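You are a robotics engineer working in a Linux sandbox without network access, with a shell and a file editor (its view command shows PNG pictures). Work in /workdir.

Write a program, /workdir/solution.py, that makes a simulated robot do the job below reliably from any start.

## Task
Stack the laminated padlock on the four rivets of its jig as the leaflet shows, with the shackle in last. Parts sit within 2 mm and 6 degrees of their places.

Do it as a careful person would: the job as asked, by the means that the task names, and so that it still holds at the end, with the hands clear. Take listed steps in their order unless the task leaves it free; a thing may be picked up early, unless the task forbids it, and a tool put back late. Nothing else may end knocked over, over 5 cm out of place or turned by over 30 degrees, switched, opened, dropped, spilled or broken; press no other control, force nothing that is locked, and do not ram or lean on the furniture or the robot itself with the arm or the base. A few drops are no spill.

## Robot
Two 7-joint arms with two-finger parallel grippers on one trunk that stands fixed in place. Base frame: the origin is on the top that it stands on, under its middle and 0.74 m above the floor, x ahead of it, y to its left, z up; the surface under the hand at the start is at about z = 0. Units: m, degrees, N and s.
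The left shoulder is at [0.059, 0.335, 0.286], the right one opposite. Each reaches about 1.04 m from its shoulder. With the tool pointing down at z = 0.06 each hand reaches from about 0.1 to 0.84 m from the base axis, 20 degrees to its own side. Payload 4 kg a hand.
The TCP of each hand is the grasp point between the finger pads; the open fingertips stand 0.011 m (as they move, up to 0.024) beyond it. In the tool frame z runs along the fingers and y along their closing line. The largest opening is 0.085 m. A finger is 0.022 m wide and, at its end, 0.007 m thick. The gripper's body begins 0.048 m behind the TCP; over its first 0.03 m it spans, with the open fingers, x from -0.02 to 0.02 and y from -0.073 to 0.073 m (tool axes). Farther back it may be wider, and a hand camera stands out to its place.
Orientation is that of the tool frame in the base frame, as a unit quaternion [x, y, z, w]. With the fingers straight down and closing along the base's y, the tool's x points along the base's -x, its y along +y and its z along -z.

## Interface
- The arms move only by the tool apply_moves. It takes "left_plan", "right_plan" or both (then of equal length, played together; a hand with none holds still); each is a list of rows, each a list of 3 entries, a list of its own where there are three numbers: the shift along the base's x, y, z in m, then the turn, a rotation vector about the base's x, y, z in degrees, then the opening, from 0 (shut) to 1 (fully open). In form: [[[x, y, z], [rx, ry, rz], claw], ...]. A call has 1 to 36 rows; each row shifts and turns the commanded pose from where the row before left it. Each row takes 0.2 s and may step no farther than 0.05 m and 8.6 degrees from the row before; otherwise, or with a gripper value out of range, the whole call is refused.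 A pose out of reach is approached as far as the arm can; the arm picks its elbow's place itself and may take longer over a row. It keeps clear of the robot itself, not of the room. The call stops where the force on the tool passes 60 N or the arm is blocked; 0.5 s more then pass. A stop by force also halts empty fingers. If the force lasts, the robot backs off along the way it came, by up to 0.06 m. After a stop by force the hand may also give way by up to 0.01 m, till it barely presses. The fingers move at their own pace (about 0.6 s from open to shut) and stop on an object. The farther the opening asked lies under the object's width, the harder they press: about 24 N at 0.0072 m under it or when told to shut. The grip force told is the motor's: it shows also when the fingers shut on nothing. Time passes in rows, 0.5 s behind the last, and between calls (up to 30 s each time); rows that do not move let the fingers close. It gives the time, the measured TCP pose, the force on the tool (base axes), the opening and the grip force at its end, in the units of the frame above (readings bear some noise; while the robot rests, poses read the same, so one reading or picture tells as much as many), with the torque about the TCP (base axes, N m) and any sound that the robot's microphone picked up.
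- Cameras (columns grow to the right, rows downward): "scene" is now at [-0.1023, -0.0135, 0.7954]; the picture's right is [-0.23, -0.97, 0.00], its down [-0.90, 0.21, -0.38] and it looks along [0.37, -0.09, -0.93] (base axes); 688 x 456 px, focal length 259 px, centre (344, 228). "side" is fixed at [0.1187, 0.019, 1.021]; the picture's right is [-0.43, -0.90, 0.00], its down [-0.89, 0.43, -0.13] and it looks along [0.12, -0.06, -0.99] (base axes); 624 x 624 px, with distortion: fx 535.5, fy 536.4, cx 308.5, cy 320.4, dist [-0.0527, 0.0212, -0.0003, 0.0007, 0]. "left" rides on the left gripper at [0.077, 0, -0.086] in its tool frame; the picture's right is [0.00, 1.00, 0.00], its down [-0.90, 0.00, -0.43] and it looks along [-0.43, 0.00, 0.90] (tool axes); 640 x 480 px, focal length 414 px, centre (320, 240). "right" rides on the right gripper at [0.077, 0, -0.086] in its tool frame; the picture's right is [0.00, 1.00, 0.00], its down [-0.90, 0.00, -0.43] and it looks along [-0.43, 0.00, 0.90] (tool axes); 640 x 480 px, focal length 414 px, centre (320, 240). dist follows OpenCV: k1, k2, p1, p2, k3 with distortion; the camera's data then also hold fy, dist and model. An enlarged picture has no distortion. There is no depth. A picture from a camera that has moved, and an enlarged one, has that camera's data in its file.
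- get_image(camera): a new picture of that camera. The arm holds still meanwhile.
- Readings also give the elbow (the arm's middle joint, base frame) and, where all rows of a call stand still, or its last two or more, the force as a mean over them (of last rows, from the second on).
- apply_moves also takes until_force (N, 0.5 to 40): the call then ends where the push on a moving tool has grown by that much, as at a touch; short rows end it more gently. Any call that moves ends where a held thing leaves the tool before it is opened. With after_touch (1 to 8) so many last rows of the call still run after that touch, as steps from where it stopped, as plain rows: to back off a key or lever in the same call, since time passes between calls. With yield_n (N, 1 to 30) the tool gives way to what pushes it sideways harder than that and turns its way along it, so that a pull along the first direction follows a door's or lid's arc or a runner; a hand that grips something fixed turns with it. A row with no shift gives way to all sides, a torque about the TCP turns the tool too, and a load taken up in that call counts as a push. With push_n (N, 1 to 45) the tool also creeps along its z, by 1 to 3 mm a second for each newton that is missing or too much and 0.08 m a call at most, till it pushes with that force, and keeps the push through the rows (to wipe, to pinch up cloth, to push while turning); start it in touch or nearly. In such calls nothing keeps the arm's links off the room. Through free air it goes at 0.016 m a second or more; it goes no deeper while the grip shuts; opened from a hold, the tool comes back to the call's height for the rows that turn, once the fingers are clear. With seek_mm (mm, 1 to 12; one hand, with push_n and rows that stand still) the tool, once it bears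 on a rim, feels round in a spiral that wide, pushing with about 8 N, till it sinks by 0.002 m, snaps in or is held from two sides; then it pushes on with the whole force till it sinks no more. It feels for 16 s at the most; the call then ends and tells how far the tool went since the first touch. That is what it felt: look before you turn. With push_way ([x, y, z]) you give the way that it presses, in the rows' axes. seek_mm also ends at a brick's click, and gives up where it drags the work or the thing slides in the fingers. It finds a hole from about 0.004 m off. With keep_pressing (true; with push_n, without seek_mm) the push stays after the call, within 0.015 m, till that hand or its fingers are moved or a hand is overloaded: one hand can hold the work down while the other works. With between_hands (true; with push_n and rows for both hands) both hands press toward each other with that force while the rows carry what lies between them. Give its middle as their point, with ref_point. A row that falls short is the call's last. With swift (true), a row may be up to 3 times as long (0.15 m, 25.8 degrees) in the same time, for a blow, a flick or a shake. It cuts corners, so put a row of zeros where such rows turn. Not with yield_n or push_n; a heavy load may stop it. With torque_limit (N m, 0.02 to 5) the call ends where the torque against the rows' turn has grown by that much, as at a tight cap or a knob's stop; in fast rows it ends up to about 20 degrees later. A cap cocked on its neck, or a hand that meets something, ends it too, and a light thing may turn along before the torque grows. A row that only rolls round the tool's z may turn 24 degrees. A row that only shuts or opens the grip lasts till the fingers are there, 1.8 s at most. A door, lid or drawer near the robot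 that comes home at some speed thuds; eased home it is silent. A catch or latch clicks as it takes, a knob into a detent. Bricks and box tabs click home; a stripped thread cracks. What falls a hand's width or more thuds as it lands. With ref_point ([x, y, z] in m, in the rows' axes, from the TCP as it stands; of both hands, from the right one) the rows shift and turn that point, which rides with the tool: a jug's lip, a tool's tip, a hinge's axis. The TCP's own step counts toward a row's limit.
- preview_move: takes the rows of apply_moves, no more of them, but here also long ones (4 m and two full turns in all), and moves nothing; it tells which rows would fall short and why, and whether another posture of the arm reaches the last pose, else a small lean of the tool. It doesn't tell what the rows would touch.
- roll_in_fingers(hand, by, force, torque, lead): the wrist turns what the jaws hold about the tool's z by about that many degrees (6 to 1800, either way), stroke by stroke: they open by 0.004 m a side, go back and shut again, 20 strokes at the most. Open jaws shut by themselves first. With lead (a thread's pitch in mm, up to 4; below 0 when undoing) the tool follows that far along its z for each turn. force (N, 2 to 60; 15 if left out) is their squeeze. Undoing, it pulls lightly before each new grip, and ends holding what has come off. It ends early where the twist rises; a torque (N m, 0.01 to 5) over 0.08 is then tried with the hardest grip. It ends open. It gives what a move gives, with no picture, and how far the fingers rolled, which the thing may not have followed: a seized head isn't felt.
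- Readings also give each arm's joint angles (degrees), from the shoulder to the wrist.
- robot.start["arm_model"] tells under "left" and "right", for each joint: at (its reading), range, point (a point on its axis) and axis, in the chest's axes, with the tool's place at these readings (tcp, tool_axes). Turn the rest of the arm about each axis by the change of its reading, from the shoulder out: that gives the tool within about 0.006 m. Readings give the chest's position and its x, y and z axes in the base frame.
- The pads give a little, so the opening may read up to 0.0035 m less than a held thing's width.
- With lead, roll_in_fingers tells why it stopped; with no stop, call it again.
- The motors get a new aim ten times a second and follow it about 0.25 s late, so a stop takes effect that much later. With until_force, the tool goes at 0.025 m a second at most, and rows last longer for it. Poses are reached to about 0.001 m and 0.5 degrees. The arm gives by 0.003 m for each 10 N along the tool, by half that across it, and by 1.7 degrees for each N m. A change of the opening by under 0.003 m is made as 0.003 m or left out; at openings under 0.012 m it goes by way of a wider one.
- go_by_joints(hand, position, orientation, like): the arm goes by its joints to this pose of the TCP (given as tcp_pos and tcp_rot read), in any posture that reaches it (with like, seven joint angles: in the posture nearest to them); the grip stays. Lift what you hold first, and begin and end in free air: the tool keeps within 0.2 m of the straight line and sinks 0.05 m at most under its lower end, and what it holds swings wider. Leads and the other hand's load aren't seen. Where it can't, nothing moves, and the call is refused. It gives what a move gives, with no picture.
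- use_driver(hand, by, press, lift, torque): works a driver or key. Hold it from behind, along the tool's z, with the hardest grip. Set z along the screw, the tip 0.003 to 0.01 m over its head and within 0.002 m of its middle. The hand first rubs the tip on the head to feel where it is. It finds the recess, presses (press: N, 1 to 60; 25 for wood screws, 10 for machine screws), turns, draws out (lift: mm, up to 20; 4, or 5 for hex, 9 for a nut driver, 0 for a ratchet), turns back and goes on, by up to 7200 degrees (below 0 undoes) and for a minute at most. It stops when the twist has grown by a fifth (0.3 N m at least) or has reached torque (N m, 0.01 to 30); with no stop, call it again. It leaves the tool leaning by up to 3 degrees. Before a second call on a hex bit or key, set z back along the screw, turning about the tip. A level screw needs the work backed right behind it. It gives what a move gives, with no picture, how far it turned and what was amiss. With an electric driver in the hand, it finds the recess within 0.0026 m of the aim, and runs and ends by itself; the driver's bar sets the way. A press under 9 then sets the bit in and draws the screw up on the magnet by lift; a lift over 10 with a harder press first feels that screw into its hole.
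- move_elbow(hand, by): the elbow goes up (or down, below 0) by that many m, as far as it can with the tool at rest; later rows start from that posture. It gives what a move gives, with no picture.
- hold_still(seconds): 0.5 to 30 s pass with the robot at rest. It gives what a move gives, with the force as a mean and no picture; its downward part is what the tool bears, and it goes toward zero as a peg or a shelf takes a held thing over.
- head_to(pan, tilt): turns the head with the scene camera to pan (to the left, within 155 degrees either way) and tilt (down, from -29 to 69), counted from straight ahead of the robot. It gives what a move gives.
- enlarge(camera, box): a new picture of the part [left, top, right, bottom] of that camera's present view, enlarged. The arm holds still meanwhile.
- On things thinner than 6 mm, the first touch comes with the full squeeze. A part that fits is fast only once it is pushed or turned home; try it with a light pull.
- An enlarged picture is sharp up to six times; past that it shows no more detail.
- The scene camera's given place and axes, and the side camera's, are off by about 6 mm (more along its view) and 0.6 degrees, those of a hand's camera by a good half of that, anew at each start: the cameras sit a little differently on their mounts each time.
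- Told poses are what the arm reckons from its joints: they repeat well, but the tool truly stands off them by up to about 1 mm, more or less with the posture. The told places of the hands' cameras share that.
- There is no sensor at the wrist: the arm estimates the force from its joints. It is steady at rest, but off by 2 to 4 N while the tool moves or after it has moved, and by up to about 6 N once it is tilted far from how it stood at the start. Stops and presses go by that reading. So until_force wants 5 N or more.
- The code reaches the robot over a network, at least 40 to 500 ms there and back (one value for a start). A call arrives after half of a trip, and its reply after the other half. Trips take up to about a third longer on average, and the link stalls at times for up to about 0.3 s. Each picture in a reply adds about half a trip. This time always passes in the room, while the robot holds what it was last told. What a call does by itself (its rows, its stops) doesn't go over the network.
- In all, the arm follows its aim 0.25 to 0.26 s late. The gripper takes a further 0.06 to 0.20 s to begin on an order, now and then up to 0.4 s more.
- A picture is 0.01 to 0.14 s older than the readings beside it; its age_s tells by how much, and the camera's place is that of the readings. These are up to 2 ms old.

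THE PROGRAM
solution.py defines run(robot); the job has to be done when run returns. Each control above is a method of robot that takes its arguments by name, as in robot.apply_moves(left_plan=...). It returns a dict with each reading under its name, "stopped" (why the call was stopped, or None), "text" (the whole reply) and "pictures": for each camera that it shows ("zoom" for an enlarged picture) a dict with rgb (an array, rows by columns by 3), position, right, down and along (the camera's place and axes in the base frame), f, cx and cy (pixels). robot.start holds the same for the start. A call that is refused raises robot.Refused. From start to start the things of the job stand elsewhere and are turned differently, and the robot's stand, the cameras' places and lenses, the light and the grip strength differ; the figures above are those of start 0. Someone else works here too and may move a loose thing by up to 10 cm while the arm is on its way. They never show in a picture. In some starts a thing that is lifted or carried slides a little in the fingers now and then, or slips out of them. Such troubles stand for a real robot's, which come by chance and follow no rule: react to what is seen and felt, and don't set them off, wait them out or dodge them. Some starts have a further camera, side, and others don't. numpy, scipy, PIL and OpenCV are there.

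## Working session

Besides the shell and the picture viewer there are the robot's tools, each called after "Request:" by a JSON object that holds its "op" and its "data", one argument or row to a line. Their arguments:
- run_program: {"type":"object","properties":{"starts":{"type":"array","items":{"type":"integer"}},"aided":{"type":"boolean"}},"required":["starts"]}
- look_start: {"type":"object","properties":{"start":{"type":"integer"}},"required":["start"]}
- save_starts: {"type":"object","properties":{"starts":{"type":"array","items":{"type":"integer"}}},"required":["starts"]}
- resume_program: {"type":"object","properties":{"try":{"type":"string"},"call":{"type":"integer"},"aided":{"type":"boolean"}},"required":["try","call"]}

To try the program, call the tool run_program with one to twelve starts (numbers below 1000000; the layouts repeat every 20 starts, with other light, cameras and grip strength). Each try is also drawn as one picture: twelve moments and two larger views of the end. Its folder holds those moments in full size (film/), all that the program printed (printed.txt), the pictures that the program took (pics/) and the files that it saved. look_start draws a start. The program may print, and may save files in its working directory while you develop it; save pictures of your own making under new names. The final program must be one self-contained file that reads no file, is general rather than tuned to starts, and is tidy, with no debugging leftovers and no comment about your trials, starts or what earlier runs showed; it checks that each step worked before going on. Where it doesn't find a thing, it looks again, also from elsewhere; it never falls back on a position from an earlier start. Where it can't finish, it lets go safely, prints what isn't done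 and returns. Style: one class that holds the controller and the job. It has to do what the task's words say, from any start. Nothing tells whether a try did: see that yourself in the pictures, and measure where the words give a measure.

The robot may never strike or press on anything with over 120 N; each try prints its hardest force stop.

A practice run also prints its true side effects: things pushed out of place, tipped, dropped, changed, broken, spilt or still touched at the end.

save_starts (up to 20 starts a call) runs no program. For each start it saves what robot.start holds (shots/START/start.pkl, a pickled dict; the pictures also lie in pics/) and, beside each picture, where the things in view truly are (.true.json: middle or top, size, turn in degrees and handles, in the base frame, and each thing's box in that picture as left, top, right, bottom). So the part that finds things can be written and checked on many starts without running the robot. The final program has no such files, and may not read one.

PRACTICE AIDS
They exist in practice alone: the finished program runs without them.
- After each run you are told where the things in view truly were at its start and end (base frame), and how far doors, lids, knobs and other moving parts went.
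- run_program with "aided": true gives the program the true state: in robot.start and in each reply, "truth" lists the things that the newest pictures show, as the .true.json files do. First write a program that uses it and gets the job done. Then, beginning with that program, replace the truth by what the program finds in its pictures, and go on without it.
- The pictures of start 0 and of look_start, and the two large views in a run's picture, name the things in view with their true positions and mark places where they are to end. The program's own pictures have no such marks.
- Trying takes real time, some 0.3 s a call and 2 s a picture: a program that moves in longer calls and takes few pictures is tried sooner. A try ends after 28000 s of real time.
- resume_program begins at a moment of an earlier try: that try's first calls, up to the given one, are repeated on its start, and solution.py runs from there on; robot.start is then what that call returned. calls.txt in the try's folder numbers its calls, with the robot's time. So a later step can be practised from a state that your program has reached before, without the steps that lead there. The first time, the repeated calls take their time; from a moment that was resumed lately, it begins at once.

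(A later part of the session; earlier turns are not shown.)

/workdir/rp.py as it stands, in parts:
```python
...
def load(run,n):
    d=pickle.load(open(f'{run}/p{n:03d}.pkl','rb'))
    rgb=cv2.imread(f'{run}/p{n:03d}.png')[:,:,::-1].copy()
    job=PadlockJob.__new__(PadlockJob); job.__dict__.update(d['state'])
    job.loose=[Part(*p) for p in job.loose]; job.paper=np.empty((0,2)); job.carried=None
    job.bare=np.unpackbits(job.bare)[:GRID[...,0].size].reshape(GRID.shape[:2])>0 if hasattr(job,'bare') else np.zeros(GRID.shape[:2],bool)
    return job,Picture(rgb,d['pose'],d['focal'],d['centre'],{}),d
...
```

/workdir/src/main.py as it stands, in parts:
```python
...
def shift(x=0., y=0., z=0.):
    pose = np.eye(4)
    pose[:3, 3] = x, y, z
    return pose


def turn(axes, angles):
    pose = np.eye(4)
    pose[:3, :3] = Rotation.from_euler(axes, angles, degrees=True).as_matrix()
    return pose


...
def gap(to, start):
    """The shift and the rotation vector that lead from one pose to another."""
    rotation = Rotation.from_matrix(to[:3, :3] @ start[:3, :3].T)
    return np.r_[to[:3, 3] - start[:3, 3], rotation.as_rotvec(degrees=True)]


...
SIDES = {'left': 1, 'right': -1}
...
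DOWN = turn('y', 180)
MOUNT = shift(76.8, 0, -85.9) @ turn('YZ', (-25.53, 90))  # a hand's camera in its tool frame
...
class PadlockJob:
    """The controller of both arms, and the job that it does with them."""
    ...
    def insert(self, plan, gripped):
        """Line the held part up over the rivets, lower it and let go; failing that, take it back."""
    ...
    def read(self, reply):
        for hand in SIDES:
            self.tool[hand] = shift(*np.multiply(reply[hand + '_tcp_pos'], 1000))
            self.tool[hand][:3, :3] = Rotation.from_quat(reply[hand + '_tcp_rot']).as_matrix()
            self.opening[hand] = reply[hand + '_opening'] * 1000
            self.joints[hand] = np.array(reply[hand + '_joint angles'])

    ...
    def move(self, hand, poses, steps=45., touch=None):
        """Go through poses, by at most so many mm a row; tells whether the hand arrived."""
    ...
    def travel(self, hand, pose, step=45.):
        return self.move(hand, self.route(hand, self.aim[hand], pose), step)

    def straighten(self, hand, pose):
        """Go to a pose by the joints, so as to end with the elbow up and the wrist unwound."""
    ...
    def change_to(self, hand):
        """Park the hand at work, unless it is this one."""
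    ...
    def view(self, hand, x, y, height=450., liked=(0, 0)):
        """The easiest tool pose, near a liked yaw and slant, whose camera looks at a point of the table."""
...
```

```bash
cd /workdir && sed -n 860,1300p src/main.py; cat src/dev.py
```

```text
        if self.working not in (None, hand):
            side = SIDES[self.working]
            place = self.from_polar(self.working, (320, 52 * side, TRAVEL_HEIGHT, 110 * side, 0, 0))
            if not self.travel(self.working, place):
                self.travel(self.working, place)
        self.working = hand

    # ----------------------------------------------------------- finding things

    def wanted(self):
        return Counter(kind for kind, _ in STEPS[self.done:]) + Counter(jig=self.jig is None)

    def missing(self):
        return self.wanted() - Counter(part.kind for part in self.loose)

    def search(self, kind, spare, near=None):
        """Look ever farther and closer till the jig and all but so many of a kind are known."""
        hands = sorted(SIDES, key=lambda hand: hand != self.working)
        far = [(hand, x, y * SIDES[hand], height) for hand in hands for x, y, height in LOOKOUTS]
        close = [(hands[0], near[0] + x, near[1] + y, height) for x, y, height in
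                 ((0, 0, 330), (60, 70, 380), (-40, -70, 380)) if near is not None]
        looks = [*(partial(self.scan_from, *place) for place in close),
                 *(partial(self.search_jig, kind, yaw, near) for yaw in (0, 60) if close),
                 *(partial(self.scan_from, *place) for place in far),
                 *(partial(self.search_jig, kind, yaw, near) for yaw in (30, 90)),
                 self.loose.clear,
                 *(partial(self.scan_from, *place, kind) for place in close + far)]
        for look in looks:
            if self.jig is None or self.missing()[kind] > spare:
                look()
        return self.jig is not None and self.missing()[kind] <= spare

    def search_jig(self, kind, yaw, near):
        """Look whether a part that was let go near some point is on its seat, or elsewhere on the jig."""
        hand = self.working
        if self.jig is None or not self.go_to_view(hand, *self.jig[:2, 3], 260, (yaw, 25)):
            return
        picture = self.look(hand, carry(self.jig, skin(SHAPES['jig'])), 6)
        found = self.locate(picture, SHAPES['jig'], [self.jig], 8, (4, 4, 2, .05, .05, 3),
                            [self.own_fingers(hand), self.stack_screen()])
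        if found.score > .3:
            self.place_jig(found.pose)
        if near is None or norm(near[:2] - self.jig[:2, 3]) > 40 or not self.confirm(hand):
            self.rummage(hand, kind, [carry(self.jig, (0, 0, z)) for z in (25, 45, 65)], 45)

    def rummage(self, hand, kind, points, reach):
        """Look for a part that lies any way at all, within reach of one of some points."""
        picture = self.look(hand, np.array(points), reach + 35)
        things = [(SHAPES[part.kind], part.pose) for part in self.loose]
        if self.jig is not None:
            things.append((SHAPES['jig'] + stack(self.done)[0], self.jig))
        picture = self.mute(picture, things)
        screens = [self.own_fingers(hand)]
        centred = shift(*-self.middle(Part(kind, UPRIGHT)))
        guesses = [shift(*point) @ way @ centred for point in points for way in ANY_WAY]
        _, score, pose = self.locate(picture, SHAPES[kind], guesses, reach, (10,) * 6, screens)
        found = score > .45 and self.lowest(Part(kind, pose)) > -5
        if found:
            self.loose.append(Part(kind, pose))
        return found

    def view(self, hand, x, y, height=450., liked=(0, 0)):
        """The easiest tool pose, near a liked yaw and slant, whose camera looks at a point of the table."""
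        options = []
        for yaw, slant in product(range(-15, 136, 15), (0, 12, 25)):
            camera = turn('ZY', (yaw * SIDES[hand], 25.5 - slant)) @ DOWN @ MOUNT
            camera[:3, 3] = (x, y, 0) - height * camera[:3, 2]
            pose = camera @ inv(MOUNT)
            cost = self.strain(hand, pose) + abs(yaw - liked[0]) / 30 + abs(slant - liked[1]) / 3
            options.append((cost, pose))
        options.sort(key=lambda option: option[0])
        return next((pose for cost, pose in options
                     if cost < np.inf and self.headroom(pose, FULL_OPENING) > 0), None)

    def go_to_view(self, hand, *place):
        pose = self.view(hand, *place)
        if pose is None:
            return False
        self.change_to(hand)
        self.set_jaws(hand, FULL_OPENING)
        return self.travel(hand, pose) or self.straighten(hand, pose)

    def scan_from(self, hand, x, y, height, sought=None):
        if self.go_to_view(hand, x, y, height):
            self.scan(hand, sought)

    def scan(self, hand, sought=None):
        """Note whatever missing things the hand's camera shows; a sought kind may lie any way."""
        picture = self.look(hand)
        if len(self.mount_errors[hand]) < 2:
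            self.calibrate(hand, picture)
            picture = picture._replace(pose=self.tool[hand] @ self.mount(hand))
        own = self.cover(picture, [carry(self.tool[hand], skin((piece,), 15.))
                                   for piece in fingers(self.opening[hand])], 12)
        colours = self.colours(picture.rgb, ~own)
        self.find_leaflet(picture, colours['white'] & ~own)
        self.bare |= self.from_above(picture, colours['green'] & ~own, 0) > .5
        for look in LOOKS:
            failures = 0
            for guesses in self.candidates(picture, look, colours[look.colour], own):
                failures += not self.identify(hand, look, guesses)
                if failures == 4:
                    break
        for look in [look for look in LOOKS if sought in look.kinds][-1:]:
            faint = look._replace(footprint=.2)
            for guesses in islice(self.candidates(picture, faint, colours[look.colour], own), 2):
                middle = self.middle(Part(sought, guesses[0]))
                sight = unit(picture.pose[:3, 3] - middle)
                if sought in self.missing():
                    self.rummage(hand, sought, [middle, middle + 15 * sight], 20)

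    def known(self):
        return self.loose + [Part('jig', self.jig)] * (self.jig is not None)

    def candidates(self, picture, look, mask, own):
        """While a thing of this look is missing, yield guesses for each place where it may lie."""
        if not set(look.kinds) & set(self.missing()):
            return
        clouds = [carry(part.pose, skin(SHAPES[part.kind])) for part in self.known()]
        clouds += [skin((column._replace(top=200),), 15.) for column in COLUMNS]
        if self.leaflet is not None:
            clouds.append(carry(self.leaflet, skin(LEAFLET, 15.)))
        for spot, yaw in self.spots(picture, mask & ~own & ~self.cover(picture, clouds, 3), look):
            guesses = [self.resting(Part(look.kinds[0], turn('z', yaw) @ rest), spot, LEVELS[1])
                       for rest in look.rests]
            cloud = carry(guesses[0], skin(SHAPES[look.kinds[0]]))
            pixels = self.project(picture, cloud)
            whole = pixels.min() > 0 and (pixels < own.shape[::-1]).all()
            if whole and (self.cover(picture, [cloud], 0) & own).sum() < 200:
                yield guesses
            if not set(look.kinds) & set(self.missing()):
                return

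    @staticmethod
    def colours(rgb, valid):
        """Masks of the colours that matter, judged against the green table."""
        logs = np.log(cv2.GaussianBlur(rgb.astype(np.float32), (0, 0), .8) + 4)
        redness = (logs[..., 0] - logs[..., 1])[valid]
        logs -= np.median(logs[valid][redness <= np.percentile(redness, 25)], axis=0)
        red, yellow, light = logs[..., 0] - logs[..., 1], logs[..., 1] - logs[..., 2], logs.mean(2)
        grey = (yellow - .73 * red < -.11) & (red < .3) & (yellow > -.4)
        golden = (yellow - red > .1) & (red > .07)
        return {'blue': yellow < -.4, 'red': red > .65, 'yellow': golden, 'grey': grey,
                'jig': grey | golden | (yellow < -.4), 'green': (red < .09) & (abs(yellow) < .09),
                'metal': grey | golden | ((light > .45) & (red < .25)),
                'white': (red > .05) & (red < .25) & (yellow < .1) & (light > 0)}

    def cover(self, picture, clouds, grow):
        """The mask of a picture that clouds of points cover, grown by some pixels."""
        mask = np.zeros(picture.rgb.shape[:2], np.uint8)
        for cloud in clouds:
            hull = cv2.convexHull(np.clip(self.project(picture, cloud), -5e3, 5e3).astype(np.int32))
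            cv2.fillConvexPoly(mask, hull, 1)
        return cv2.dilate(mask, np.ones((2 * grow + 1,) * 2, np.uint8)) > 0

    def from_above(self, picture, mask, height):
        """A mask of a picture, cast on the grid of the workplace at some height."""
        pixels = self.project(picture, np.insert(GRID, 2, height, axis=2)).astype(np.float32)
        return cv2.remap(mask.astype(np.float32), pixels, None, cv2.INTER_LINEAR)

    def find_leaflet(self, picture, white):
        """Place the leaflet by the lower edge of the large white sheet."""
        seen = self.from_above(picture, white, 0)
        sheet = cv2.morphologyEx((seen > .5).astype(np.uint8), cv2.MORPH_CLOSE, np.ones((3, 3)))
        _, labels, sizes, middles = cv2.connectedComponentsWithStats(sheet)
        large = [i for i in range(1, len(sizes)) if GRID[labels == i][:, 0].max() > 600
                 and sizes[i, cv2.CC_STAT_AREA] > 600 and abs(GRID[0, int(middles[i, 0]), 1]) < 450]
        if not large:
            return
        self.paper = np.vstack([self.paper, GRID[np.isin(labels, large)]])
        fronts = []
        for yaw in np.arange(-15, 15.1, .5):
            x, y = (self.paper @ turn('z', yaw)[:2, :2]).T
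            front = np.percentile(x, .1)
            fronts.append((np.count_nonzero(x < front + 6), yaw, front, y[x < front + 10]))
        _, yaw, front, y = max(fronts, key=lambda option: option[0])
        self.leaflet = turn('z', yaw) @ shift(front, (y.min() + y.max()) / 2) @ turn('y', -LEAFLET_SLOPE)

    def spots(self, picture, mask, look):
        """Yield the places and yaws at which a mask is most like the footprint of a thing."""
        seen = self.from_above(picture, mask, look.height)
        part = Part(look.kinds[0], look.rests[0])
        middle = self.middle(part)
        axis = np.arange(-54, 55) * GRID_STEP
        grid = np.stack(np.meshgrid(axis, axis, indexing='ij'), -1)
        cloud = carry(part.pose, skin(SHAPES[part.kind]))
        column = np.linspace(cloud[:, 2].min(), cloud[:, 2].max(), 25)
        away = np.min([distance(SHAPES[part.kind], carry(inv(part.pose), np.dstack(
            [grid + middle[:2], np.full(grid.shape[:2], z)]))) for z in column], axis=0)
        margin = min(3 + np.ptp(column) / 3, 10)
        inside, round_it = away < .3, (away > margin) & (away < margin + 5)
        footprint = (inside / inside.sum() - round_it / round_it.sum()).astype(np.float32)
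        yaws = np.arange(0, 180 if part.pose[2, 2] > .9 else 360, 10)
        scores = np.array([cv2.filter2D(seen, -1, cv2.warpAffine(
            footprint, cv2.getRotationMatrix2D((54, 54), float(yaw), 1), footprint.shape)) for yaw in yaws])
        best, apart = scores.max(0), np.ptp(cloud[:, :2], axis=0).min() * .5 + 15
        while best.max() > look.footprint:
            row, col = np.unravel_index(best.argmax(), best.shape)
            yield GRID[row, col], yaws[scores[:, row, col].argmax()]
            best[norm(GRID - GRID[row, col], axis=2) < apart] = 0

    def identify(self, hand, look, guesses):
        """Take a close look where a thing may lie, and note it; tells whether one is there."""
        cloud = np.vstack([carry(guess, skin(SHAPES[look.kinds[0]])) for guess in guesses])
        part, score = self.recognise(self.look(hand, cloud, 14), look.kinds, guesses, [])
        if score < look.edges or any(norm(self.middle(part) - self.middle(other)) < 12 for other in self.known()):
            return False
        if part.kind == 'jig':
            self.jig = part.pose
        else:
            self.loose.append(part)
        return True

    def inspect(self, hand, part):
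        """Measure a part anew from close by; gives None if it is not there."""
        picture = self.look(hand, carry(part.pose, skin(SHAPES[part.kind])), 20)
        pivot = shift(*self.middle(part))
        guesses = [shift(z=z) @ pivot @ turn('z', yaw) @ inv(pivot) @ part.pose
                   for z, yaw in product((0, -8, 8), (0, -5, 5))]
        kinds = PLATES if part.kind in PLATES else (part.kind,)
        part, score = self.recognise(picture, kinds, guesses, [self.own_fingers(hand)])
        return part if score > .45 else None

    def recognise(self, picture, kinds, guesses, screens):
        """The part, of one of these kinds and near a guess, that fits a picture best, and its score."""
        kind, shape, reach = kinds[0], plate() if kinds == PLATES else SHAPES[kinds[0]], 12
        if kind == 'shackle' and guesses[0][2, 2] > .9:
            shape, reach = shape + SHACKLE_BLOCK, 24
        if kind == 'jig' and self.done:
            shape += stack(self.done)[0]
        # Most likely it rests squarely on one of the levels.
        squared = [self.squared(Part(kind, guess)) for guess in guesses]
        rough = Part(kind, self.locate(picture, shape, squared, reach, (8, 8, 8, .05, .05, 8), screens).pose)
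        ray = self.middle(rough) - picture.pose[:3, 3]
        rested = [shift(*ray * (level - self.lowest(rough)) / ray[2]) @ rough.pose
                  for level in (LEVELS[:1] if kind == 'jig' else LEVELS)]
        _, score, pose = self.best([self.fit(picture, shape, guess, (5, 5, .15, .05, .05, 5), screens)
                                    for guess in rested])
        if score < .75 and kind != 'jig':
            pivot = shift(*self.middle(Part(kind, pose)))
            leans = [nudge(pivot, np.r_[0, 0, 0, x, y, 0]) @ inv(pivot) @ pose
                     for x, y in product((0, -10, 10, -20, 20), repeat=2)]
            leaning = self.locate(picture, shape, leans + guesses[:9], 5, (8, 8, 8, 6, 6, 6), screens)
            if leaning.score > score + .12:
                _, score, pose = leaning
        if kinds == PLATES:
            likeness, kind = max((self.likeness(picture, kind, pose), kind) for kind in PLATES)
            score *= np.clip(likeness / .6, .5, 1)
        return Part(kind, pose), score

    def squared(self, part):
        """A part's pose, turned about its middle so that its most upright axis is plumb."""
        up = part.pose[:3, np.abs(part.pose[2, :3]).argmax()]
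        rotation = Rotation.align_vectors([(0, 0, np.sign(up[2]))], [up])[0]
        pivot = shift(*self.middle(part))
        return nudge(pivot, np.r_[0, 0, 0, rotation.as_rotvec(degrees=True)]) @ inv(pivot) @ part.pose

    def likeness(self, picture, kind, pose):
        """How well the holes of a kind of plate match where its face shows another colour."""
        x, y = np.meshgrid(np.arange(-22., 23), np.arange(-12., 13))
        face = np.dstack([x, y, np.full_like(x, 4)])
< truncated 8 characters >pixels = self.project(picture, carry(pose, face)).astype(np.float32)
        logs = np.log(cv2.remap(picture.rgb, pixels, None, cv2.INTER_LINEAR) + 8.)
        unlike = np.sqrt(norm(logs - (logs[0] + logs[-1]) / 2, axis=2))
        hole = distance(SHAPES[kind], face - (0, 0, 2)) > 0
        return (unlike[hole].mean() - unlike[~hole].mean()) * hole.std() / (unlike.std() + 1e-6)

    # --------------------------------------------------------- measuring things

    def mount(self, hand):
        return nudge(MOUNT, np.mean(self.mount_errors[hand] or [np.zeros(6)], axis=0))

    def calibrate(self, hand, picture):
        """Measure where the camera truly sits from how it sees the finger pads."""
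        _, score, pose = self.locate(picture._replace(pose=MOUNT), pad_edges(self.opening[hand]),
                                     [shift(z=z) for z in range(-12, 13, 3)], 12, (10, 10, 10, 1, 1, 1))
        if score > .7:
            self.mount_errors[hand].append(gap(inv(pose) @ MOUNT, MOUNT))

    def measure(self, hand, kind, held):
        """Measure the jig and the held part in one picture; gives the part's pose in the tool."""
        cloud = np.vstack([carry(self.tool[hand] @ held, skin(SHAPES[kind])),
                           carry(self.jig, skin(SHAPES['jig']))])
        picture = self.look(hand, cloud, 6)
        near = picture._replace(pose=self.mount(hand))
        screens = [(fingers(self.opening[hand]), np.eye(4))]
        # Mostly it is where it was gripped, or has slid along the fingers; seldom has it swung.
        best = self.best([self.fit(near, SHAPES[kind], shift(x, 0, z) @ held, (.8, 1, 3, 1, 1.5, 1), screens)
                          for x, z in ((0, 0), (-1.2, 0), (1.2, 0), (0, -2), (0, 2), (0, 4), (0, 6))])
        if best.score < .75:
            pivot = shift(*carry(held, (0, 0, HOLDS[kind].height)))
            guesses = [shift(z=z) @ pivot @ turn('y', pitch) @ inv(pivot) @ held
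                       for z, pitch in product((0, -4, 4), (0, -8, 8, -16, 16, -25, 25, -35, 35))]
            swung = self.locate(near, SHAPES[kind], guesses, 7, (4, 2, 4, 1.5, 5, 1.5), screens)
            best = swung if swung.score > best.score + .15 else best
        held = best.pose if best.score > .45 else None
        if held is not None:
            screens = [self.own_fingers(hand), (SHAPES[kind], self.tool[hand] @ held)]
            found = self.locate(picture, stack(self.done)[0] + PINS, [self.jig], 5,
                                (3, 3, .2, .05, .05, 1), screens)
            if found.score > .3:
                self.place_jig(found.pose)
            elif -np.inf < found.evidence < -30:  # much of it should show, but does not
                self.jig = held = None
        return held

    def place_jig(self, pose):
        self.jig = shift(*pose[:3, 3]) @ turn('z', np.degrees(np.arctan2(pose[1, 0], pose[0, 0])))

    def own_fingers(self, hand):
        return fingers(self.opening[hand]), self.tool[hand]

    def stack_screen(self):
        """What is stacked so far, a little shrunk, as a shape and its pose."""
        return (Prism(0, 0, 32, 17, 4, 0, self.stack_top() - 1.3),), self.jig

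    def look(self, hand, points=None, margin=0.):
        """A picture from a hand's camera, enlarged on some points if they are given."""
        if points is None:
            reply = self.robot.get_image(camera=hand)
        else:
            start = self.robot.start['pictures'][hand]
            whole = Picture(None, self.tool[hand] @ self.mount(hand), start['f'],
                            np.array([start['cx'], start['cy']]), None)
            pixels, size = self.project(whole, points), np.array(start['rgb'].shape[1::-1])
            spread = np.ptp(pixels, axis=0) + 2 * margin * self.scale(whole, points.mean(0))
            half = size / 2 * np.clip((spread / size).max(), 1 / 6, 1)
            middle = np.clip((pixels.min(0) + pixels.max(0)) / 2, half, size - half)
            box = np.r_[np.ceil(middle - half), np.floor(middle + half)]
            reply = self.robot.enlarge(camera=hand, box=box.astype(int).tolist())
        shot = reply['pictures'][hand if points is None else 'zoom']
        told = shift(*np.multiply(shot['position'], 1000))
        told[:3, :3] = Rotation.from_matrix(np.c_[shot['right'], shot['down'], shot['along']]).as_matrix()
        self.tool[hand] = told @ inv(MOUNT)
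        return Picture(shot['rgb'], self.tool[hand] @ self.mount(hand), shot['f'],
                       np.array([shot['cx'], shot['cy']]) - .5, {})

    # ------------------------------------------------ fitting shapes to pictures

    @staticmethod
    def project(picture, points):
        local = carry(inv(picture.pose), points)
        return picture.focal * local[..., :2] / np.maximum(local[..., 2:], 1) + picture.centre

    @staticmethod
    def scale(picture, point):
        """Pixels to the mm at a point."""
        return picture.focal / norm(point - picture.pose[:3, 3])

    @staticmethod
    def visible_edges(picture, shape, pose, screens):
        """The edges of a shape that neither it nor the screens (shape, pose) hide."""
        eye = picture.pose[:3, 3]
        points, tangents = edges(shape, carry(inv(pose), eye))
        seen = ~hidden(points, carry(inv(pose), eye), shape, -.45, 75)
        for screen, place in screens:
            seen &= ~hidden(carry(inv(place) @ pose, points), carry(inv(place), eye), screen, .6, 170)
        return points[seen], tangents[seen]

    def edge_pixels(self, picture, pose, points, tangents):
        """Where edge points fall in a picture, the directions across them, and their lengths."""
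        pixels = self.project(picture, carry(pose, points))
        along = self.project(picture, carry(pose, points + .1 * tangents)) - pixels
        lengths = np.minimum(norm(along, axis=1) / (.1 * self.scale(picture, pose[:3, 3])), 1)
        return pixels, unit(along)[:, ::-1] * (-1, 1), lengths * EDGE_STEP

    def mute(self, picture, things):
        """The picture without the edges that known things (shape, pose) account for."""
        muted = np.zeros(picture.rgb.shape[:2], np.uint8)
        for shape, pose in things:
            radius = round(.9 * self.scale(picture, pose[:3, 3]))
            pixels = self.project(picture, carry(pose, self.visible_edges(picture, shape, pose, ())[0]))
            for pixel in np.clip(pixels, -5e3, 5e3).round().astype(int):
                cv2.circle(muted, tuple(pixel.tolist()), radius, 1, -1)
        return picture._replace(slopes={}, muted=muted > 0)

    @staticmethod
    def contrast(picture, blur, pixels, across):
        """How strong an edge of the given direction is at each pixel, against the grain."""
        blur = max(round(2 * blur) / 2, 1)
        if blur not in picture.slopes:
            dy, dx = np.gradient(cv2.GaussianBlur(picture.rgb.astype(np.float32), (0, 0), blur), axis=(0, 1))
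            tensor = np.dstack([(dx * dx).sum(2), (dx * dy).sum(2), (dy * dy).sum(2)])
            picture.slopes[blur] = tensor / (np.median(tensor[..., 0] + tensor[..., 2]) + .02)
            picture.slopes[blur][picture.muted] = 0
        xx, xy, yy = cv2.split(cv2.remap(picture.slopes[blur], pixels.astype(np.float32), None, cv2.INTER_LINEAR))
        x, y = across[:, :1], across[:, 1:]
        power = np.maximum(xx * x * x + 2 * xy * x * y + yy * y * y, 0)
        return np.maximum(np.sqrt(power) - .7 * np.sqrt(np.maximum(xx + yy - power, 0)), 0)

    def locate(self, picture, shape, guesses, reach, doubt, screens=()):
        """Slide each guess over the picture and fit the likeliest; gives the best fit."""
        step = max(.8, reach / 30)
        axis = np.arange(-int(reach / step), int(reach / step) + 1) * step
        slides = np.stack(np.meshgrid(axis, axis), -1).reshape(-1, 2)
        ranked = []
        for guess in guesses:
            points, tangents = self.visible_edges(picture, shape, guess, screens)
            if len(points) > 20:
                every = len(points) // 100 + 1
                pixels, across, lengths = self.edge_pixels(picture, guess, points[::every], tangents[::every])
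                scale = self.scale(picture, guess[:3, 3])
                strength = self.contrast(picture, .6 * step * scale, pixels[:, None] + scale * slides, across)
                merit = every * lengths @ (strength / (strength + 4) - .2)
                ranked.append((merit.max(), shift(*picture.pose[:3, :2] @ slides[merit.argmax()]) @ guess))
        ranked.sort(key=lambda option: -option[0])
        return self.best([self.fit(picture, shape, guess, doubt, screens)
                          for _, guess in ranked[:2 + len(ranked) // 8]] or [Fit(-np.inf, 0, guesses[0])])

    @staticmethod
    def best(fits):
        return max(fits, key=lambda fit: fit.evidence)

    def fit(self, picture, shape, guess, doubt, screens):
        """Draw a guess, uncertain by doubt on each axis, onto the edges in a picture.

        The score is the share of the modelled edges that were found, and the evidence
        is how many mm more of them were found than chance would give.
        """
        pose, firmness = guess, np.array(doubt, float) ** -2
        for index, reach in enumerate((2, 1.4, 1, .7, .7, .5, .5)):
            if index in (0, 3):
                points, tangents = self.visible_edges(picture, shape, pose, screens)
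                if len(points) < 20:
                    return Fit(-np.inf, 0, guess)
            scale = self.scale(picture, pose[:3, 3])
            pixels, across, lengths = self.edge_pixels(picture, pose, points, tangents)
            offsets, weights = self.nearest_edges(picture, pixels, across, reach, scale)
            weights *= lengths / EDGE_STEP
            effect = np.transpose([
                ((self.project(picture, carry(nudge(pose, .01 * axis), points)) - pixels) * across).sum(1)
                for axis in np.eye(6)]) / (.01 * scale)
            step = np.zeros(6)
            for _ in range(4):
                trust = weights / (1 + ((offsets - effect @ step) / (.3 * reach)) ** 2) ** 2 / .4 ** 2
                step = np.linalg.solve(effect.T @ (effect * trust[:, None]) + np.diag(firmness),
                                       effect.T @ (trust * offsets) + firmness * gap(guess, pose))
            pose = nudge(pose, step)
        found = EDGE_STEP * weights @ np.exp(-((offsets - effect @ step) / .35) ** 2)
        return Fit(found - .35 * lengths.sum(), found / lengths.sum(), pose)



# ---- development tracing (not part of the final program)
import pickle as _pk, time as _time
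np.set_printoptions(precision=1, suppress=True, linewidth=200)
_log = open('trace.txt', 'w'); _n = [0]
def _p(*a): print(*a, file=_log, flush=True)
def _ps(T):
    if T is None: return 'None'
    return str(np.r_[T[:3, 3], Rotation.from_matrix(T[:3, :3]).as_euler('ZYX', degrees=True)])
def _wrap(name, after):
    f = getattr(PadlockJob, name)
    def g(self, *a, **k):
        r = f(self, *a, **k); after(self, r, *a, **k); return r
    setattr(PadlockJob, name, g)
_read = PadlockJob.read
def _rd(self, reply):
    self._r = reply; _read(self, reply)
PadlockJob.read = _rd
def _look(self, pic, hand, points=None, margin=0):
    _n[0] += 1; self._pic = _n[0]
    st = {k: v for k, v in self.__dict__.items() if k not in ('robot', '_r', 'paper', 'carried', 'bare')}
    if points is None: st['bare'] = np.packbits(self.bare)
    st['loose'] = [tuple(p) for p in self.loose]; st['setbacks'] = Counter()
    cv2.imwrite(f'p{_n[0]:03d}.png', pic.rgb[:, :, ::-1])
    _pk.dump(dict(pose=pic.pose, focal=pic.focal, centre=pic.centre, hand=hand, state=st, calls=[]), open(f'p{_n[0]:03d}.pkl', 'wb'))
_wrap('look', _look)
def _loc(self, r, picture, shape, guesses, reach, doubt, screens=()):
    kind = next((k for k, v in SHAPES.items() if v is shape), 'pads' if isinstance(shape[0], Line) else 'plain')
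    f = f'p{self._pic:03d}.pkl'; d = _pk.load(open(f, 'rb'))
    d['calls'].append(dict(kind=kind, cam=picture.pose, guesses=guesses[:60], reach=reach, doubt=doubt, screens=[([tuple(p[:8]) + (tuple(map(tuple, p.holes)),) if isinstance(p, Prism) else tuple(p) for p in s], T) for s, T in screens], result=(r.pose, r.score)))
    _pk.dump(d, open(f, 'wb'))
    _p(f'      locate p{self._pic} {kind} {r.score:.2f}/{r.evidence:.0f} {_ps(r.pose)} d0 {gap(r.pose, guesses[0])}')
_wrap('locate', _loc)
_wrap('recognise', lambda s, r, *a: _p(f'    recognise p{s._pic} {r[0].kind} {r[1]:.2f} {_ps(r[0].pose)}'))
_wrap('scan', lambda s, r, h, *a: _p(f'  scan {h} {a} {s.tool[h][:3, 3]} missing {dict(s.missing())} leaflet {_ps(s.leaflet)} mount {np.array(s.mount_errors[h]).round(2).tolist()}'))
_wrap('in_reach', lambda s, r, p: _p(f'  plan {p.part.kind} {p.part.pose[:3, 3]} {p.hand} {tuple(p.grip)} cost {p.cost:.1f} final {p.final} yaw {s.polar(p.hand, s.grasp(p.part, p.grip))[3]:.0f}>{s.polar(p.hand, p.goal @ inv(p.part.pose) @ s.grasp(p.part, p.grip))[3]:.0f} ok {r}'))
def _mv(s, r, h, poses, steps=45, touch=None):
    q = s._r
    if not r or touch or q.get('sound'):
        _p(f'    move {h} t={q["clock"]} {"ok" if r else "SHORT"} {gap(s.tool[h], poses[-1])} F {q[h + "_ft_force"]} w {s.opening[h]:.1f} {(q["stopped"] or "")[:110]} {q.get("sound") or ""} {"" if r or touch else s.joints[h]}')
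_wrap('move', _mv)
for _name in ('pick', 'measure'): _wrap(_name, lambda s, r, *a, _name=_name: _p(f'  {_name} {_ps(r)} w {s.opening[s.working]:.1f} jig {_ps(s.jig)}'))
for _name in ('lower', 'insert', 'confirm', 'set_down', 'straighten'): _wrap(_name, lambda s, r, *a, _name=_name: _p(f'  {_name} {r}'))
_adv = PadlockJob.advance
def _adv2(s):
    n = s.done; kind = STEPS[n][0]; _adv(s)
    _p(f'ADD {kind} {STEPS[n][1]} {s.done > n} t={s._r["clock"]} cpu={_time.process_time():.0f}')
    if s.done == n: print('retry', kind, STEPS[n][1], end='; ')
PadlockJob.advance = _adv2
_wrap('rummage', lambda s, r, *a: _p(f'  rummage p{s._pic} {r} {_ps(s.loose[-1].pose) if r else ""}'))

_rec = PadlockJob.recognise
def _rec2(self, picture, kinds, guesses, screens):
    r = _rec(self, picture, kinds, guesses, screens)
    f = f'p{self._pic:03d}.pkl'; d = _pk.load(open(f, 'rb'))
    d['rec'] = dict(kinds=kinds, guesses=guesses, screens=d['calls'][0]['screens'])
    d['calls'] = [dict(d['calls'][0], kind=r[0].kind, result=(r[0].pose, r[1]))]
    _pk.dump(d, open(f, 'wb'))
    return r
PadlockJob.recognise = _rec2

_sq = PadlockJob.squeeze
def _sq2(self, hand, opening):
    _sq(self, hand, opening); self._t0 = self._r['clock']; self._at = self.tool[hand][:3, 3].copy(); _p(f'    squeeze t={self._t0} w {self.opening[hand]:.1f} force {self._r[hand + "_grip_force"]}')
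PadlockJob.squeeze = _sq2
def _mv2(s, r, h, poses, steps=45, touch=None):
    if 'left the tool' in (s._r['stopped'] or ''):
        m = f'LOST {STEPS[s.done][0]} after {s._r["clock"] - s._t0:.1f}s, moved {s.tool[h][:3, 3] - s._at}, to jig {s.tool[h][:3, 3] - (s.jig[:3, 3] if s.jig is not None else 0)}'
        _p(m); print(m)
_wrap('move', _mv2)
```

```bash
cd /workdir && sed -n 1278,1320p src/main.py; cat resume.py; ls runs | tail -30; cat exp.py 2>/dev/null
```

```text
        """
        pose, firmness = guess, np.array(doubt, float) ** -2
        for index, reach in enumerate((2, 1.4, 1, .7, .7, .5, .5)):
            if index in (0, 3):
                points, tangents = self.visible_edges(picture, shape, pose, screens)
                if len(points) < 20:
                    return Fit(-np.inf, 0, guess)
            scale = self.scale(picture, pose[:3, 3])
            pixels, across, lengths = self.edge_pixels(picture, pose, points, tangents)
            offsets, weights = self.nearest_edges(picture, pixels, across, reach, scale)
            weights *= lengths / EDGE_STEP
            effect = np.transpose([
                ((self.project(picture, carry(nudge(pose, .01 * axis), points)) - pixels) * across).sum(1)
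                for axis in np.eye(6)]) / (.01 * scale)
            step = np.zeros(6)
            for _ in range(4):
                trust = weights / (1 + ((offsets - effect @ step) / (.3 * reach)) ** 2) ** 2 / .4 ** 2
                step = np.linalg.solve(effect.T @ (effect * trust[:, None]) + np.diag(firmness),
                                       effect.T @ (trust * offsets) + firmness * gap(guess, pose))
            pose = nudge(pose, step)
        found = EDGE_STEP * weights @ np.exp(-((offsets - effect @ step) / .35) ** 2)
        return Fit(found - .35 * lengths.sum(), found / lengths.sum(), pose)

    def nearest_edges(self, picture, pixels, across, reach, scale):
        """How many mm across each pixel the likeliest edge lies, and how clear it is."""
        line = np.linspace(-1, 1, 25) * (reach * scale + 1.5)
        strength = self.contrast(picture, scale * min(.2, reach / 3),
                                 pixels[:, None] + across[:, None] * line[:, None], across)
        before, at, after = strength[:, :-2], strength[:, 1:-1], strength[:, 2:]
        merit = (at >= before) * (at > after) * np.sqrt(at) * np.exp(-1.5 * (line[1:-1] / line[-1]) ** 2)
        best = np.arange(len(merit)), merit.argmax(1)
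        before, at, after = before[best], at[best], after[best]
        between = np.clip(.5 * (before - after) / np.minimum(before - 2 * at + after, -1e-6), -.5, .5)
        offsets = (line[1:-1][best[1]] + (line[1] - line[0]) * between) / scale
        return offsets, np.clip((at - 1) / 3, 0, 1) * (merit[best] > 0)


def run(robot):
    PadlockJob(robot).run()
"""python3 resume.py run pic exp.py -> builds solution.py that restores the state at that picture; prints the call"""
import sys,pickle,base64,zlib,glob,re
sys.path.insert(0,'src')
run,n=sys.argv[1],int(sys.argv[2])
d=pickle.load(open(f'{run}/p{n:03d}.pkl','rb')); st=d['state']
for k in range(n,0,-1):
    s=pickle.load(open(f'{run}/p{k:03d}.pkl','rb'))['state']
    if 'bare' in s: st['bare']=s['bare']; break
blob=base64.b64encode(zlib.compress(pickle.dumps(st))).decode()
calls=[l for l in open(run+'/calls.txt') if re.search('get_image|enlarge',l)]
print(calls[n-1][:100])
src=open('src/main.py').read()+open('src/dev.py').read()+f'''

import base64, zlib
class _R:
    def __init__(self, robot):
        self._robot = robot; self.Refused = robot.Refused; self.start = dict(robot.start)
        self.start['pictures'] = {{h: robot.get_image(camera=h)['pictures'][h] for h in SIDES}}
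    def __getattr__(self, k): return getattr(self._robot, k)
def restore(robot):
    r = _R(robot); r.start.update({{k: v for k, v in robot.hold_still(seconds=.5).items() if k != 'pictures'}})
    job = PadlockJob(r); job.__dict__.update(_pk.loads(zlib.decompress(base64.b64decode({blob!r}))))
    job.loose = [Part(*p) for p in job.loose]; job._t0 = 0; job._at = np.zeros(3)
    job.bare = np.unpackbits(job.bare)[:GRID[..., 0].size].reshape(GRID.shape[:2]) > 0
    return job
'''+open(sys.argv[3]).read()
open('solution.py','w').write(src); compile(src,'s','exec')
013_start34
013_start35
013_start38
013_start39
013_start40
014_start25
014_start44
014_start58
015_start0
016_start0
017_start0
017_start1
017_start2
017_start3
018_start10
018_start4
018_start5
018_start7
018_start8
018_start9
019_start11
019_start13
019_start14
019_start15
019_start16
019_start17
019_start18
019_start19
020_start17
021_start17
```

```bash
cd /workdir && cat > /tmp/a.py <<'E'
import sys,pickle,glob
sys.path.insert(0,'src')
from main import *
np.set_printoptions(precision=2,suppress=True,linewidth=200)
for f in sorted(glob.glob('shots/*/start.pkl'))[:24]:
    s=pickle.load(open(f,'rb')); out=[]
    for h in SIDES:
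        T=shift(*np.multiply(s[h+'_tcp_pos'],1000)); T[:3,:3]=Rotation.from_quat(s[h+'_tcp_rot']).as_matrix()
        shot=s['pictures'][h]
        told = shift(*np.multiply(shot['position'], 1000))
        told[:3, :3] = Rotation.from_matrix(np.c_[shot['right'], shot['down'], shot['along']]).as_matrix()
        out.append(gap(told@inv(MOUNT),T))
    print(f,*out)
print(shot['position'],shot['right'],s['right_tcp_pos'],s['right_tcp_rot'])
E
python3 /tmp/a.py; cat runs/021_start17/printed.txt | head -50; ls /tmp/*.py; tail -5 runs/021_start17/calls.txt
```

```text
shots/0/start.pkl [ 0.19 -0.07 -0.32 -0.03  0.06  0.06] [ 0.21  0.21  0.   -0.09  0.04 -0.02]
shots/1/start.pkl [ 0.33 -0.26 -0.19 -0.07  0.03  0.02] [-0.29 -0.46 -0.1  -0.06  0.04  0.01]
shots/10/start.pkl [-0.2  -0.09 -0.58 -0.02  0.13  0.03] [-0.53  0.52 -0.22  0.    0.09  0.08]
shots/11/start.pkl [-0.35  0.03 -0.43  0.03  0.1  -0.09] [-0.25  0.67 -0.13  0.03  0.1  -0.06]
shots/12/start.pkl [-0.3   0.16 -0.31 -0.01  0.05 -0.02] [ 0.32  0.38  0.33  0.06  0.05 -0.08]
shots/13/start.pkl [-0.55  0.06 -0.16  0.01  0.08 -0.04] [ 0.18  0.31 -0.   -0.02  0.08  0.02]
shots/14/start.pkl [ 0.08 -0.23 -0.22 -0.06  0.01 -0.02] [-0.07 -0.52  0.13 -0.1   0.09  0.04]
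shots/15/start.pkl [-0.31 -0.1  -0.4  -0.07  0.07  0.  ] [ 0.41  0.27  0.01 -0.09  0.11  0.03]
shots/16/start.pkl [-0.13  0.05 -0.24  0.01  0.07 -0.05] [-0.2   0.41  0.3   0.08  0.   -0.05]
shots/17/start.pkl [ 0.06  0.44 -0.15  0.05 -0.04  0.02] [ 0.67  0.48 -0.14  0.04 -0.05  0.08]
shots/18/start.pkl [ 0.09  0.2  -0.12 -0.11 -0.06 -0.03] [ 0.29 -0.09  0.09 -0.12  0.01 -0.04]
shots/19/start.pkl [ 0.13  0.11 -0.05  0.11 -0.    0.07] [ 0.31  0.33 -0.09  0.1  -0.01  0.06]
shots/2/start.pkl [-0.07  0.11 -0.55 -0.07  0.11  0.04] [ 0.33 -0.22 -0.17 -0.04  0.16  0.06]
shots/3/start.pkl [ 0.3   0.18 -0.3  -0.01  0.    0.1 ] [0.47 0.05 0.08 0.02 0.02 0.02]
shots/4/start.pkl [ 0.35  0.14 -0.36 -0.11 -0.03  0.03] [ 0.15 -0.59  0.14 -0.06 -0.03  0.08]
shots/5/start.pkl [ 0.05 -0.03 -0.33 -0.03  0.1   0.01] [-0.27 -0.22 -0.37  0.01  0.09 -0.04]
shots/6/start.pkl [ 0.05  0.05 -0.07  0.03  0.02 -0.  ] [-0.34 -0.18 -0.05 -0.01 -0.04  0.05]
shots/7/start.pkl [-0.15 -0.01 -0.16  0.09  0.13  0.1 ] [-0.51  0.21  0.09  0.11  0.01  0.05]
shots/8/start.pkl [-0.26  0.01 -0.16  0.08 -0.03 -0.07] [-0.23  0.21  0.18  0.07  0.02  0.  ]
shots/9/start.pkl [ 0.17  0.03 -0.22 -0.09  0.13 -0.06] [-0.03 -0.54 -0.32 -0.09  0.09 -0.06]
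[ 0.36 -0.16  0.34] [-0.  1. -0.] [0.4319, -0.1574, 0.2516] [-0.001, 1.0, -0.001, 0.0]
60 None miss [ 0.04 -0.22  0.57 -0.08 -0.08 -0.  ] cam [0.8  0.29 0.03] jig [-0.24 -0.03  0.28  0.03] held [-1.3   0.01  0.65  0.07  0.36 -0.06]
33 None miss [ 0.24  0.08 -0.23 -0.   -0.   -0.  ] cam [0.82 0.31 0.1 ] jig [-0.01  0.03  0.28  0.13] held [-1.39  0.02  0.74  0.    0.29 -0.05]
20 None miss [ 0.54 -0.12  0.17 -0.   -0.   -0.  ] cam [ 0.47  0.2  -0.09] jig [-0.05 -0.12  0.22 -0.1 ] held [-1.45  0.05  0.83  0.01  0.31 -0.01]
10 None miss [-0.16  0.18  0.07 -0.   -0.   -0.  ] cam [ 0.67  0.12 -0.01] jig [-0.13 -0.29  0.23 -0.27] held [-0.37 -0.11 -0.7   0.02  0.33 -0.09]
20 None miss [ 0.14  0.08 -0.33 -0.   -0.   -0.  ] cam [ 0.31  0.22 -0.1 ] jig [-0.28 -0.03  0.24  0.15] held [-1.35  0.02  0.73 -0.08  0.33 -0.  ]
33 None miss [ 0.74 -0.12  0.57 -0.   -0.16  0.08] cam [ 0.45  0.46 -0.54] jig [-0.22  0.1  -0.04  0.05] held [-1.31 -0.01  0.7  -0.05  0.33  0.05]
20 7 miss [-0.86 -0.32  0.47 -0.   -0.    0.08] cam [ 0.88  0.25 -0.23] jig [-0.03 -0.2   0.24  0.16] held [-1.38 -0.03  0.74 -0.06  0.22  0.01]
10 7 miss [-0.46 -0.02 -0.33 -0.   -0.    0.08] cam [0.47 0.3  0.01] jig [-0.19 -0.25  0.23 -0.18] held [-0.26 -0.18 -0.97 -0.09  0.26  0.19]
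33 None miss [-0.06  0.18  0.27 -0.   -0.16  0.08] cam [ 0.69  0.25 -0.03] jig [-0.2  -0.04  0.28  0.12] held [-1.37  0.    0.73 -0.01  0.27 -0.01]
10 7 miss [-0.26  0.38 -0.13 -0.   -0.   -0.  ] cam [0.74 0.11 0.1 ] jig [-0.26 -0.27  0.29 -0.52] held [-0.37 -0.13 -0.72 -0.03  0.28  0.1 ]
/tmp/a.py
/tmp/t.py
174 309.2 s enlarge
175 311.4 s apply_moves
176 311.7 s enlarge
177 313.9 s apply_moves
178 314.2 s enlarge
```

```bash
cd /workdir && cat > exp.py <<'E'
def run(robot):
    np.set_printoptions(precision=2, suppress=True)
    job = PadlockJob(robot)
    def cmp(h, tag):
        a = job.tool[h].copy()
        if tag == 0: print([k for k in job._r], list(job._r.get('pictures', {})))
        out = []
        for i in range(2):
            r = robot.get_image(camera=h); shot = r['pictures'][h]
            if tag == 0 and i == 0: print([k for k in r], list(shot))
            told = shift(*np.multiply(shot['position'], 1000))
            told[:3, :3] = Rotation.from_matrix(np.c_[shot['right'], shot['down'], shot['along']]).as_matrix()
            c = told @ inv(MOUNT)
            if h + '_tcp_pos' in r: job.read(r)
            out += [gap(c, job.tool[h])[:3], gap(job.tool[h], a)[:3]]
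        print(h, tag, 'cam-read, read-moveRead', *out, 'miss', gap(a, P)[:3])
    for hand in SIDES:
        job.move(hand, [shift(z=max(350 - job.aim[hand][2, 3], 0)) @ job.aim[hand]])
    for hand, side in SIDES.items():
        job.straighten(hand, job.view(hand, 350, 330 * side))
    hand = 'right'; job.change_to('left'); job.change_to(hand)
    n = 0
    for x, y, yaw in ((385, -30, -90), (385, -30, 0), (385, -30, -180), (300, -300, -90)):
        for z in (150, 130, 110):
            P = shift(x, y, z) @ turn('z', yaw) @ DOWN
            job.travel(hand, P) if z == 150 else job.move(hand, [P], 4)
            cmp(hand, n); n += 1
E
cat src/main.py src/dev.py exp.py > solution.py
```

```text
(no output)
```

Request:
{"op": "run_program", "data": {
  "starts": [17],
  "aided": true
}}

```text
start 17: the program ran to its end; ended at 53 s after 41 calls; force stops 0; side effects: none; picture: runs/022_start17/film.png
truly, at the start (base frame, m): blue bumper middle [0.285, -0.223, 0.021], turned -88.0 degrees; silver body plate middle [0.274, 0.084, 0.019], turned -91.0 degrees; silver body plate middle [0.42, 0.176, 0.019], turned -91.0 degrees; silver body plate middle [0.277, 0.272, 0.019], turned -91.0 degrees; silver body plate middle [0.346, 0.083, 0.019], turned -91.0 degrees; silver body plate middle [0.348, 0.177, 0.019], turned -91.0 degrees; black window plate middle [0.418, 0.082, 0.019], turned -91.0 degrees; black window plate middle [0.349, 0.271, 0.019], turned -91.0 degrees; black window plate middle [0.357, -0.221, 0.019], turned -88.0 degrees; gold top plate middle [0.276, 0.178, 0.019], turned -91.0 degrees; gold top plate middle [0.421, 0.27, 0.019], turned -91.0 degrees; brass lock core middle [0.414, -0.124, 0.017], turned 102.0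 degrees; red locking bar middle [0.354, -0.292, 0.015], turned -124.0 degrees; loose shackle middle [0.43, -0.255, 0.045], turned -88.0 degrees; plate board middle [0.348, 0.177, 0.009], turned -91.0 degrees; laminated padlock leaflet middle [0.615, 0.005, 0.133], turned -85.0 degrees
truly, at the end (base frame, m): blue bumper middle [0.285, -0.223, 0.021], turned -88.0 degrees; silver body plate middle [0.274, 0.084, 0.019], turned -91.0 degrees; silver body plate middle [0.42, 0.176, 0.019], turned -91.0 degrees; silver body plate middle [0.277, 0.272, 0.019], turned -91.0 degrees; silver body plate middle [0.346, 0.083, 0.019], turned -91.0 degrees; silver body plate middle [0.348, 0.177, 0.019], turned -91.0 degrees; black window plate middle [0.418, 0.082, 0.019], turned -91.0 degrees; black window plate middle [0.349, 0.271, 0.019], turned -91.0 degrees; black window plate middle [0.357, -0.221, 0.019], turned -88.0 degrees; gold top plate middle [0.276, 0.178, 0.019], turned -91.0 degrees; gold top plate middle [0.421, 0.27, 0.019], turned -91.0 degrees; brass lock core middle [0.414, -0.124, 0.017], turned 102.0 degrees; red locking bar middle [0.354, -0.292, 0.015], turned -124.0 degrees; loose shackle middle [0.43, -0.255, 0.045], turned -88.0 degrees; padlock parts board middle [0.358, -0.257, 0.012], turned -88.0 degrees; rivet jig middle [0.385, -0.03, 0.034], turned -90.0 degrees
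['stopped', 'text', 'clock', 'left_tcp_pos', 'left_tcp_rot', 'left_ft_force', 'left_ft_torque', 'left_opening', 'left_grip_force', 'left_joint angles', 'left_elbow', 'right_tcp_pos', 'right_tcp_rot', 'right_ft_force', 'right_ft_torque', 'right_opening', 'right_grip_force', 'right_joint angles', 'right_elbow', "right joints allow a turn about the tool's z of", 'chest position', 'chest axes', 'truth', 'pictures'] []
['stopped', 'text', 'taken', 'truth', 'pictures'] ['position', 'right', 'down', 'along', 'f', 'cx', 'cy', 'age_s', 'rgb']
right 0 cam-read, read-moveRead [0.63 0.03 0.27] [0. 0. 0.] [ 0.76 -0.03  0.43] [0. 0. 0.] miss [0.5 0.6 0.2]
right 1 cam-read, read-moveRead [ 0.83  0.17 -0.06] [0. 0. 0.] [0.85 0.19 0.02] [0. 0. 0.] miss [0.  0.3 1.4]
right 2 cam-read, read-moveRead [0.96 0.21 0.2 ] [0. 0. 0.] [0.99 0.23 0.38] [0. 0. 0.] miss [ 0.2 -0.2  0.8]
right 3 cam-read, read-moveRead [0.7  0.05 0.27] [0. 0. 0.] [0.7  0.13 0.27] [0. 0. 0.] miss [ 0.2 -0.4  0. ]
right 4 cam-read, read-moveRead [0.51 0.2  0.3 ] [0. 0. 0.] [0.65 0.23 0.44] [0. 0. 0.] miss [-0.3  0.1  0.5]
right 5 cam-read, read-moveRead [ 0.66 -0.48  0.05] [0. 0. 0.] [ 0.79 -0.46  0.27] [0. 0. 0.] miss [-0.1  0.4 -0.3]
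right 6 cam-read, read-moveRead [ 0.89 -0.14  0.2 ] [0. 0. 0.] [ 0.91 -0.13  0.38] [0. 0. 0.] miss [-0.2  0.   0.3]
right 7 cam-read, read-moveRead [ 0.76  0.09 -0.33] [0. 0. 0.] [ 0.78  0.1  -0.15] [0. 0. 0.] miss [0.2 0.4 0.5]
right 8 cam-read, read-moveRead [ 0.35  0.08 -0.23] [0. 0. 0.] [ 0.39  0.1  -0.05] [0. 0. 0.] miss [ 0.4 -0.2 -0.3]
right 9 cam-read, read-moveRead [ 0.98  0.53 -0.12] [0. 0. 0.] [ 1.01  0.51 -0.2 ] [0. 0. 0.] miss [ 0.2 -0.2  0. ]
right 10 cam-read, read-moveRead [0.55 0.43 0.28] [0. 0. 0.] [0.6  0.44 0.48] [0. 0. 0.] miss [ 0.6 -0.1 -0.4]
right 11 cam-read, read-moveRead [0.64 0.42 0.09] [0. 0. 0.] [0.79 0.42 0.19] [0. 0. 0.] miss [-0.3  0.1  0.1]
```

```bash
cd /workdir && cat rp.py ed.py tr.sh; grep -B1 "  confirm" runs/019_start1[79]/trace.txt | grep -E "core|bar|shackle" | cut -c1-190 | head -40
```

```text
"""offline replay helpers"""
import sys,pickle,cv2,numpy as np,importlib
sys.path.insert(0,'/workdir/src')
import main as M
from main import *
np.set_printoptions(precision=2,suppress=True,linewidth=200)
def ps(T): return np.r_[T[:3,3],Rotation.from_matrix(T[:3,:3]).as_euler('ZYX',degrees=True)]
def load(run,n):
    d=pickle.load(open(f'{run}/p{n:03d}.pkl','rb'))
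    rgb=cv2.imread(f'{run}/p{n:03d}.png')[:,:,::-1].copy()
    job=PadlockJob.__new__(PadlockJob); job.__dict__.update(d['state'])
    job.loose=[Part(*p) for p in job.loose]; job.paper=np.empty((0,2)); job.carried=None
    job.bare=np.unpackbits(job.bare)[:GRID[...,0].size].reshape(GRID.shape[:2])>0 if hasattr(job,'bare') else np.zeros(GRID.shape[:2],bool)
    return job,Picture(rgb,d['pose'],d['focal'],d['centre'],{}),d
def unscreen(sc):
    out=[]
    for s,T in sc:
        out.append((tuple(Prism(*p[:8],tuple(Prism(*h) for h in p[8])) if len(p)==9 else Bow(*p) for p in s),T))
    return out
def draw(job,pic,shape,pose,screens=(),img=None,col=(0,255,0)):
    img=pic.rgb[:,:,::-1].copy() if img is None else img
    p,t=job.visible_edges(pic,shape,pose,screens)
    for u in job.project(pic,carry(pose,p)):
        cv2.circle(img,tuple(int(round(v)) for v in u),1,col,-1)
    return img
def show(run,ns,out='/tmp/o.png',cols=3,w=520):
    ims=[]
    for n in ns:
        job,pic,d=load(run,n); img=pic.rgb[:,:,::-1].copy(); best={}
        for c in d['calls']:
            k='plate' if c['kind'] in PLATES else c['kind']
            if k not in best or c['result'][1]>best[k]['result'][1]: best[k]=c
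        txt=f'p{n}'
        for i,c in enumerate(best.values()):
            if c['kind']=='pads': continue
            draw(job,pic._replace(pose=c['cam']),SHAPES[c['kind']],c['result'][0],unscreen(c['screens']),img,[(0,255,0),(255,0,255),(0,255,255)][i%3])
            txt+=f" {c['kind']} {c['result'][1]:.2f}"
        cv2.putText(img,txt,(5,22),0,.7,(255,255,255),4);cv2.putText(img,txt,(5,22),0,.7,(0,0,0),2)
        ims.append(cv2.resize(img,(w,w*3//4),interpolation=cv2.INTER_AREA))
    cols=min(cols,len(ims))
    while len(ims)%cols: ims.append(0*ims[0])
    cv2.imwrite(out,np.vstack([np.hstack(ims[i:i+cols]) for i in range(0,len(ims),cols)]))
if __name__=='__main__':
    show(sys.argv[1],[int(a) for a in sys.argv[2:]])
"""tiny editing helpers for src/main.py"""
s=open('/workdir/src/main.py').read()
def rep(a,b,n=1):
    global s
    assert s.count(a)==n,(s.count(a),a)
    s=s.replace(a,b)
def cut(a,b,new):
    global s
    assert s.count(a)==1,(s.count(a),a)
    i=s.index(a); j=s.index(b,i)
    s=s[:i]+new+s[j:]
def save():
    open('/workdir/src/main.py','w').write(s)
# compact trace view
cut -c1-${2:-170} $1/trace.txt | grep -v "locate" | sed 's/  */ /g; s/stopped in row \([0-9]*\).*the force on the tool changed.*/touch row \1/'
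runs/019_start17/trace.txt-      locate p48 core 0.73/31 [388.4 -30.6  19.5  89.8  -0.9  -0.5] d0 [ 0.7 -1.5  4.3  0.9 -0.5  0. ]
runs/019_start17/trace.txt-      locate p66 bar 0.42/7 [386.5 -30.2  45.3  89.7   0.8  -0.1] d0 [-1.6 -0.6  1.3 -0.8 -0.1 -0.1]
runs/019_start19/trace.txt-      locate p48 core 0.69/27 [287.8 -28.7  22.   90.6   0.3  -0.7] d0 [ 0.8  1.6  6.6 -0.3 -0.7  0. ]
runs/019_start19/trace.txt-      locate p53 core 0.79/36 [286.5 -29.9  18.7  90.7  -0.1   0.1] d0 [0.9 0.7 3.8 0.1 0.1 0. ]
runs/019_start19/trace.txt-      locate p59 core 0.83/40 [287.4 -30.1  17.6  90.7   0.4  -0.5] d0 [ 0.   0.1  4.4 -0.4 -0.5  0. ]
```

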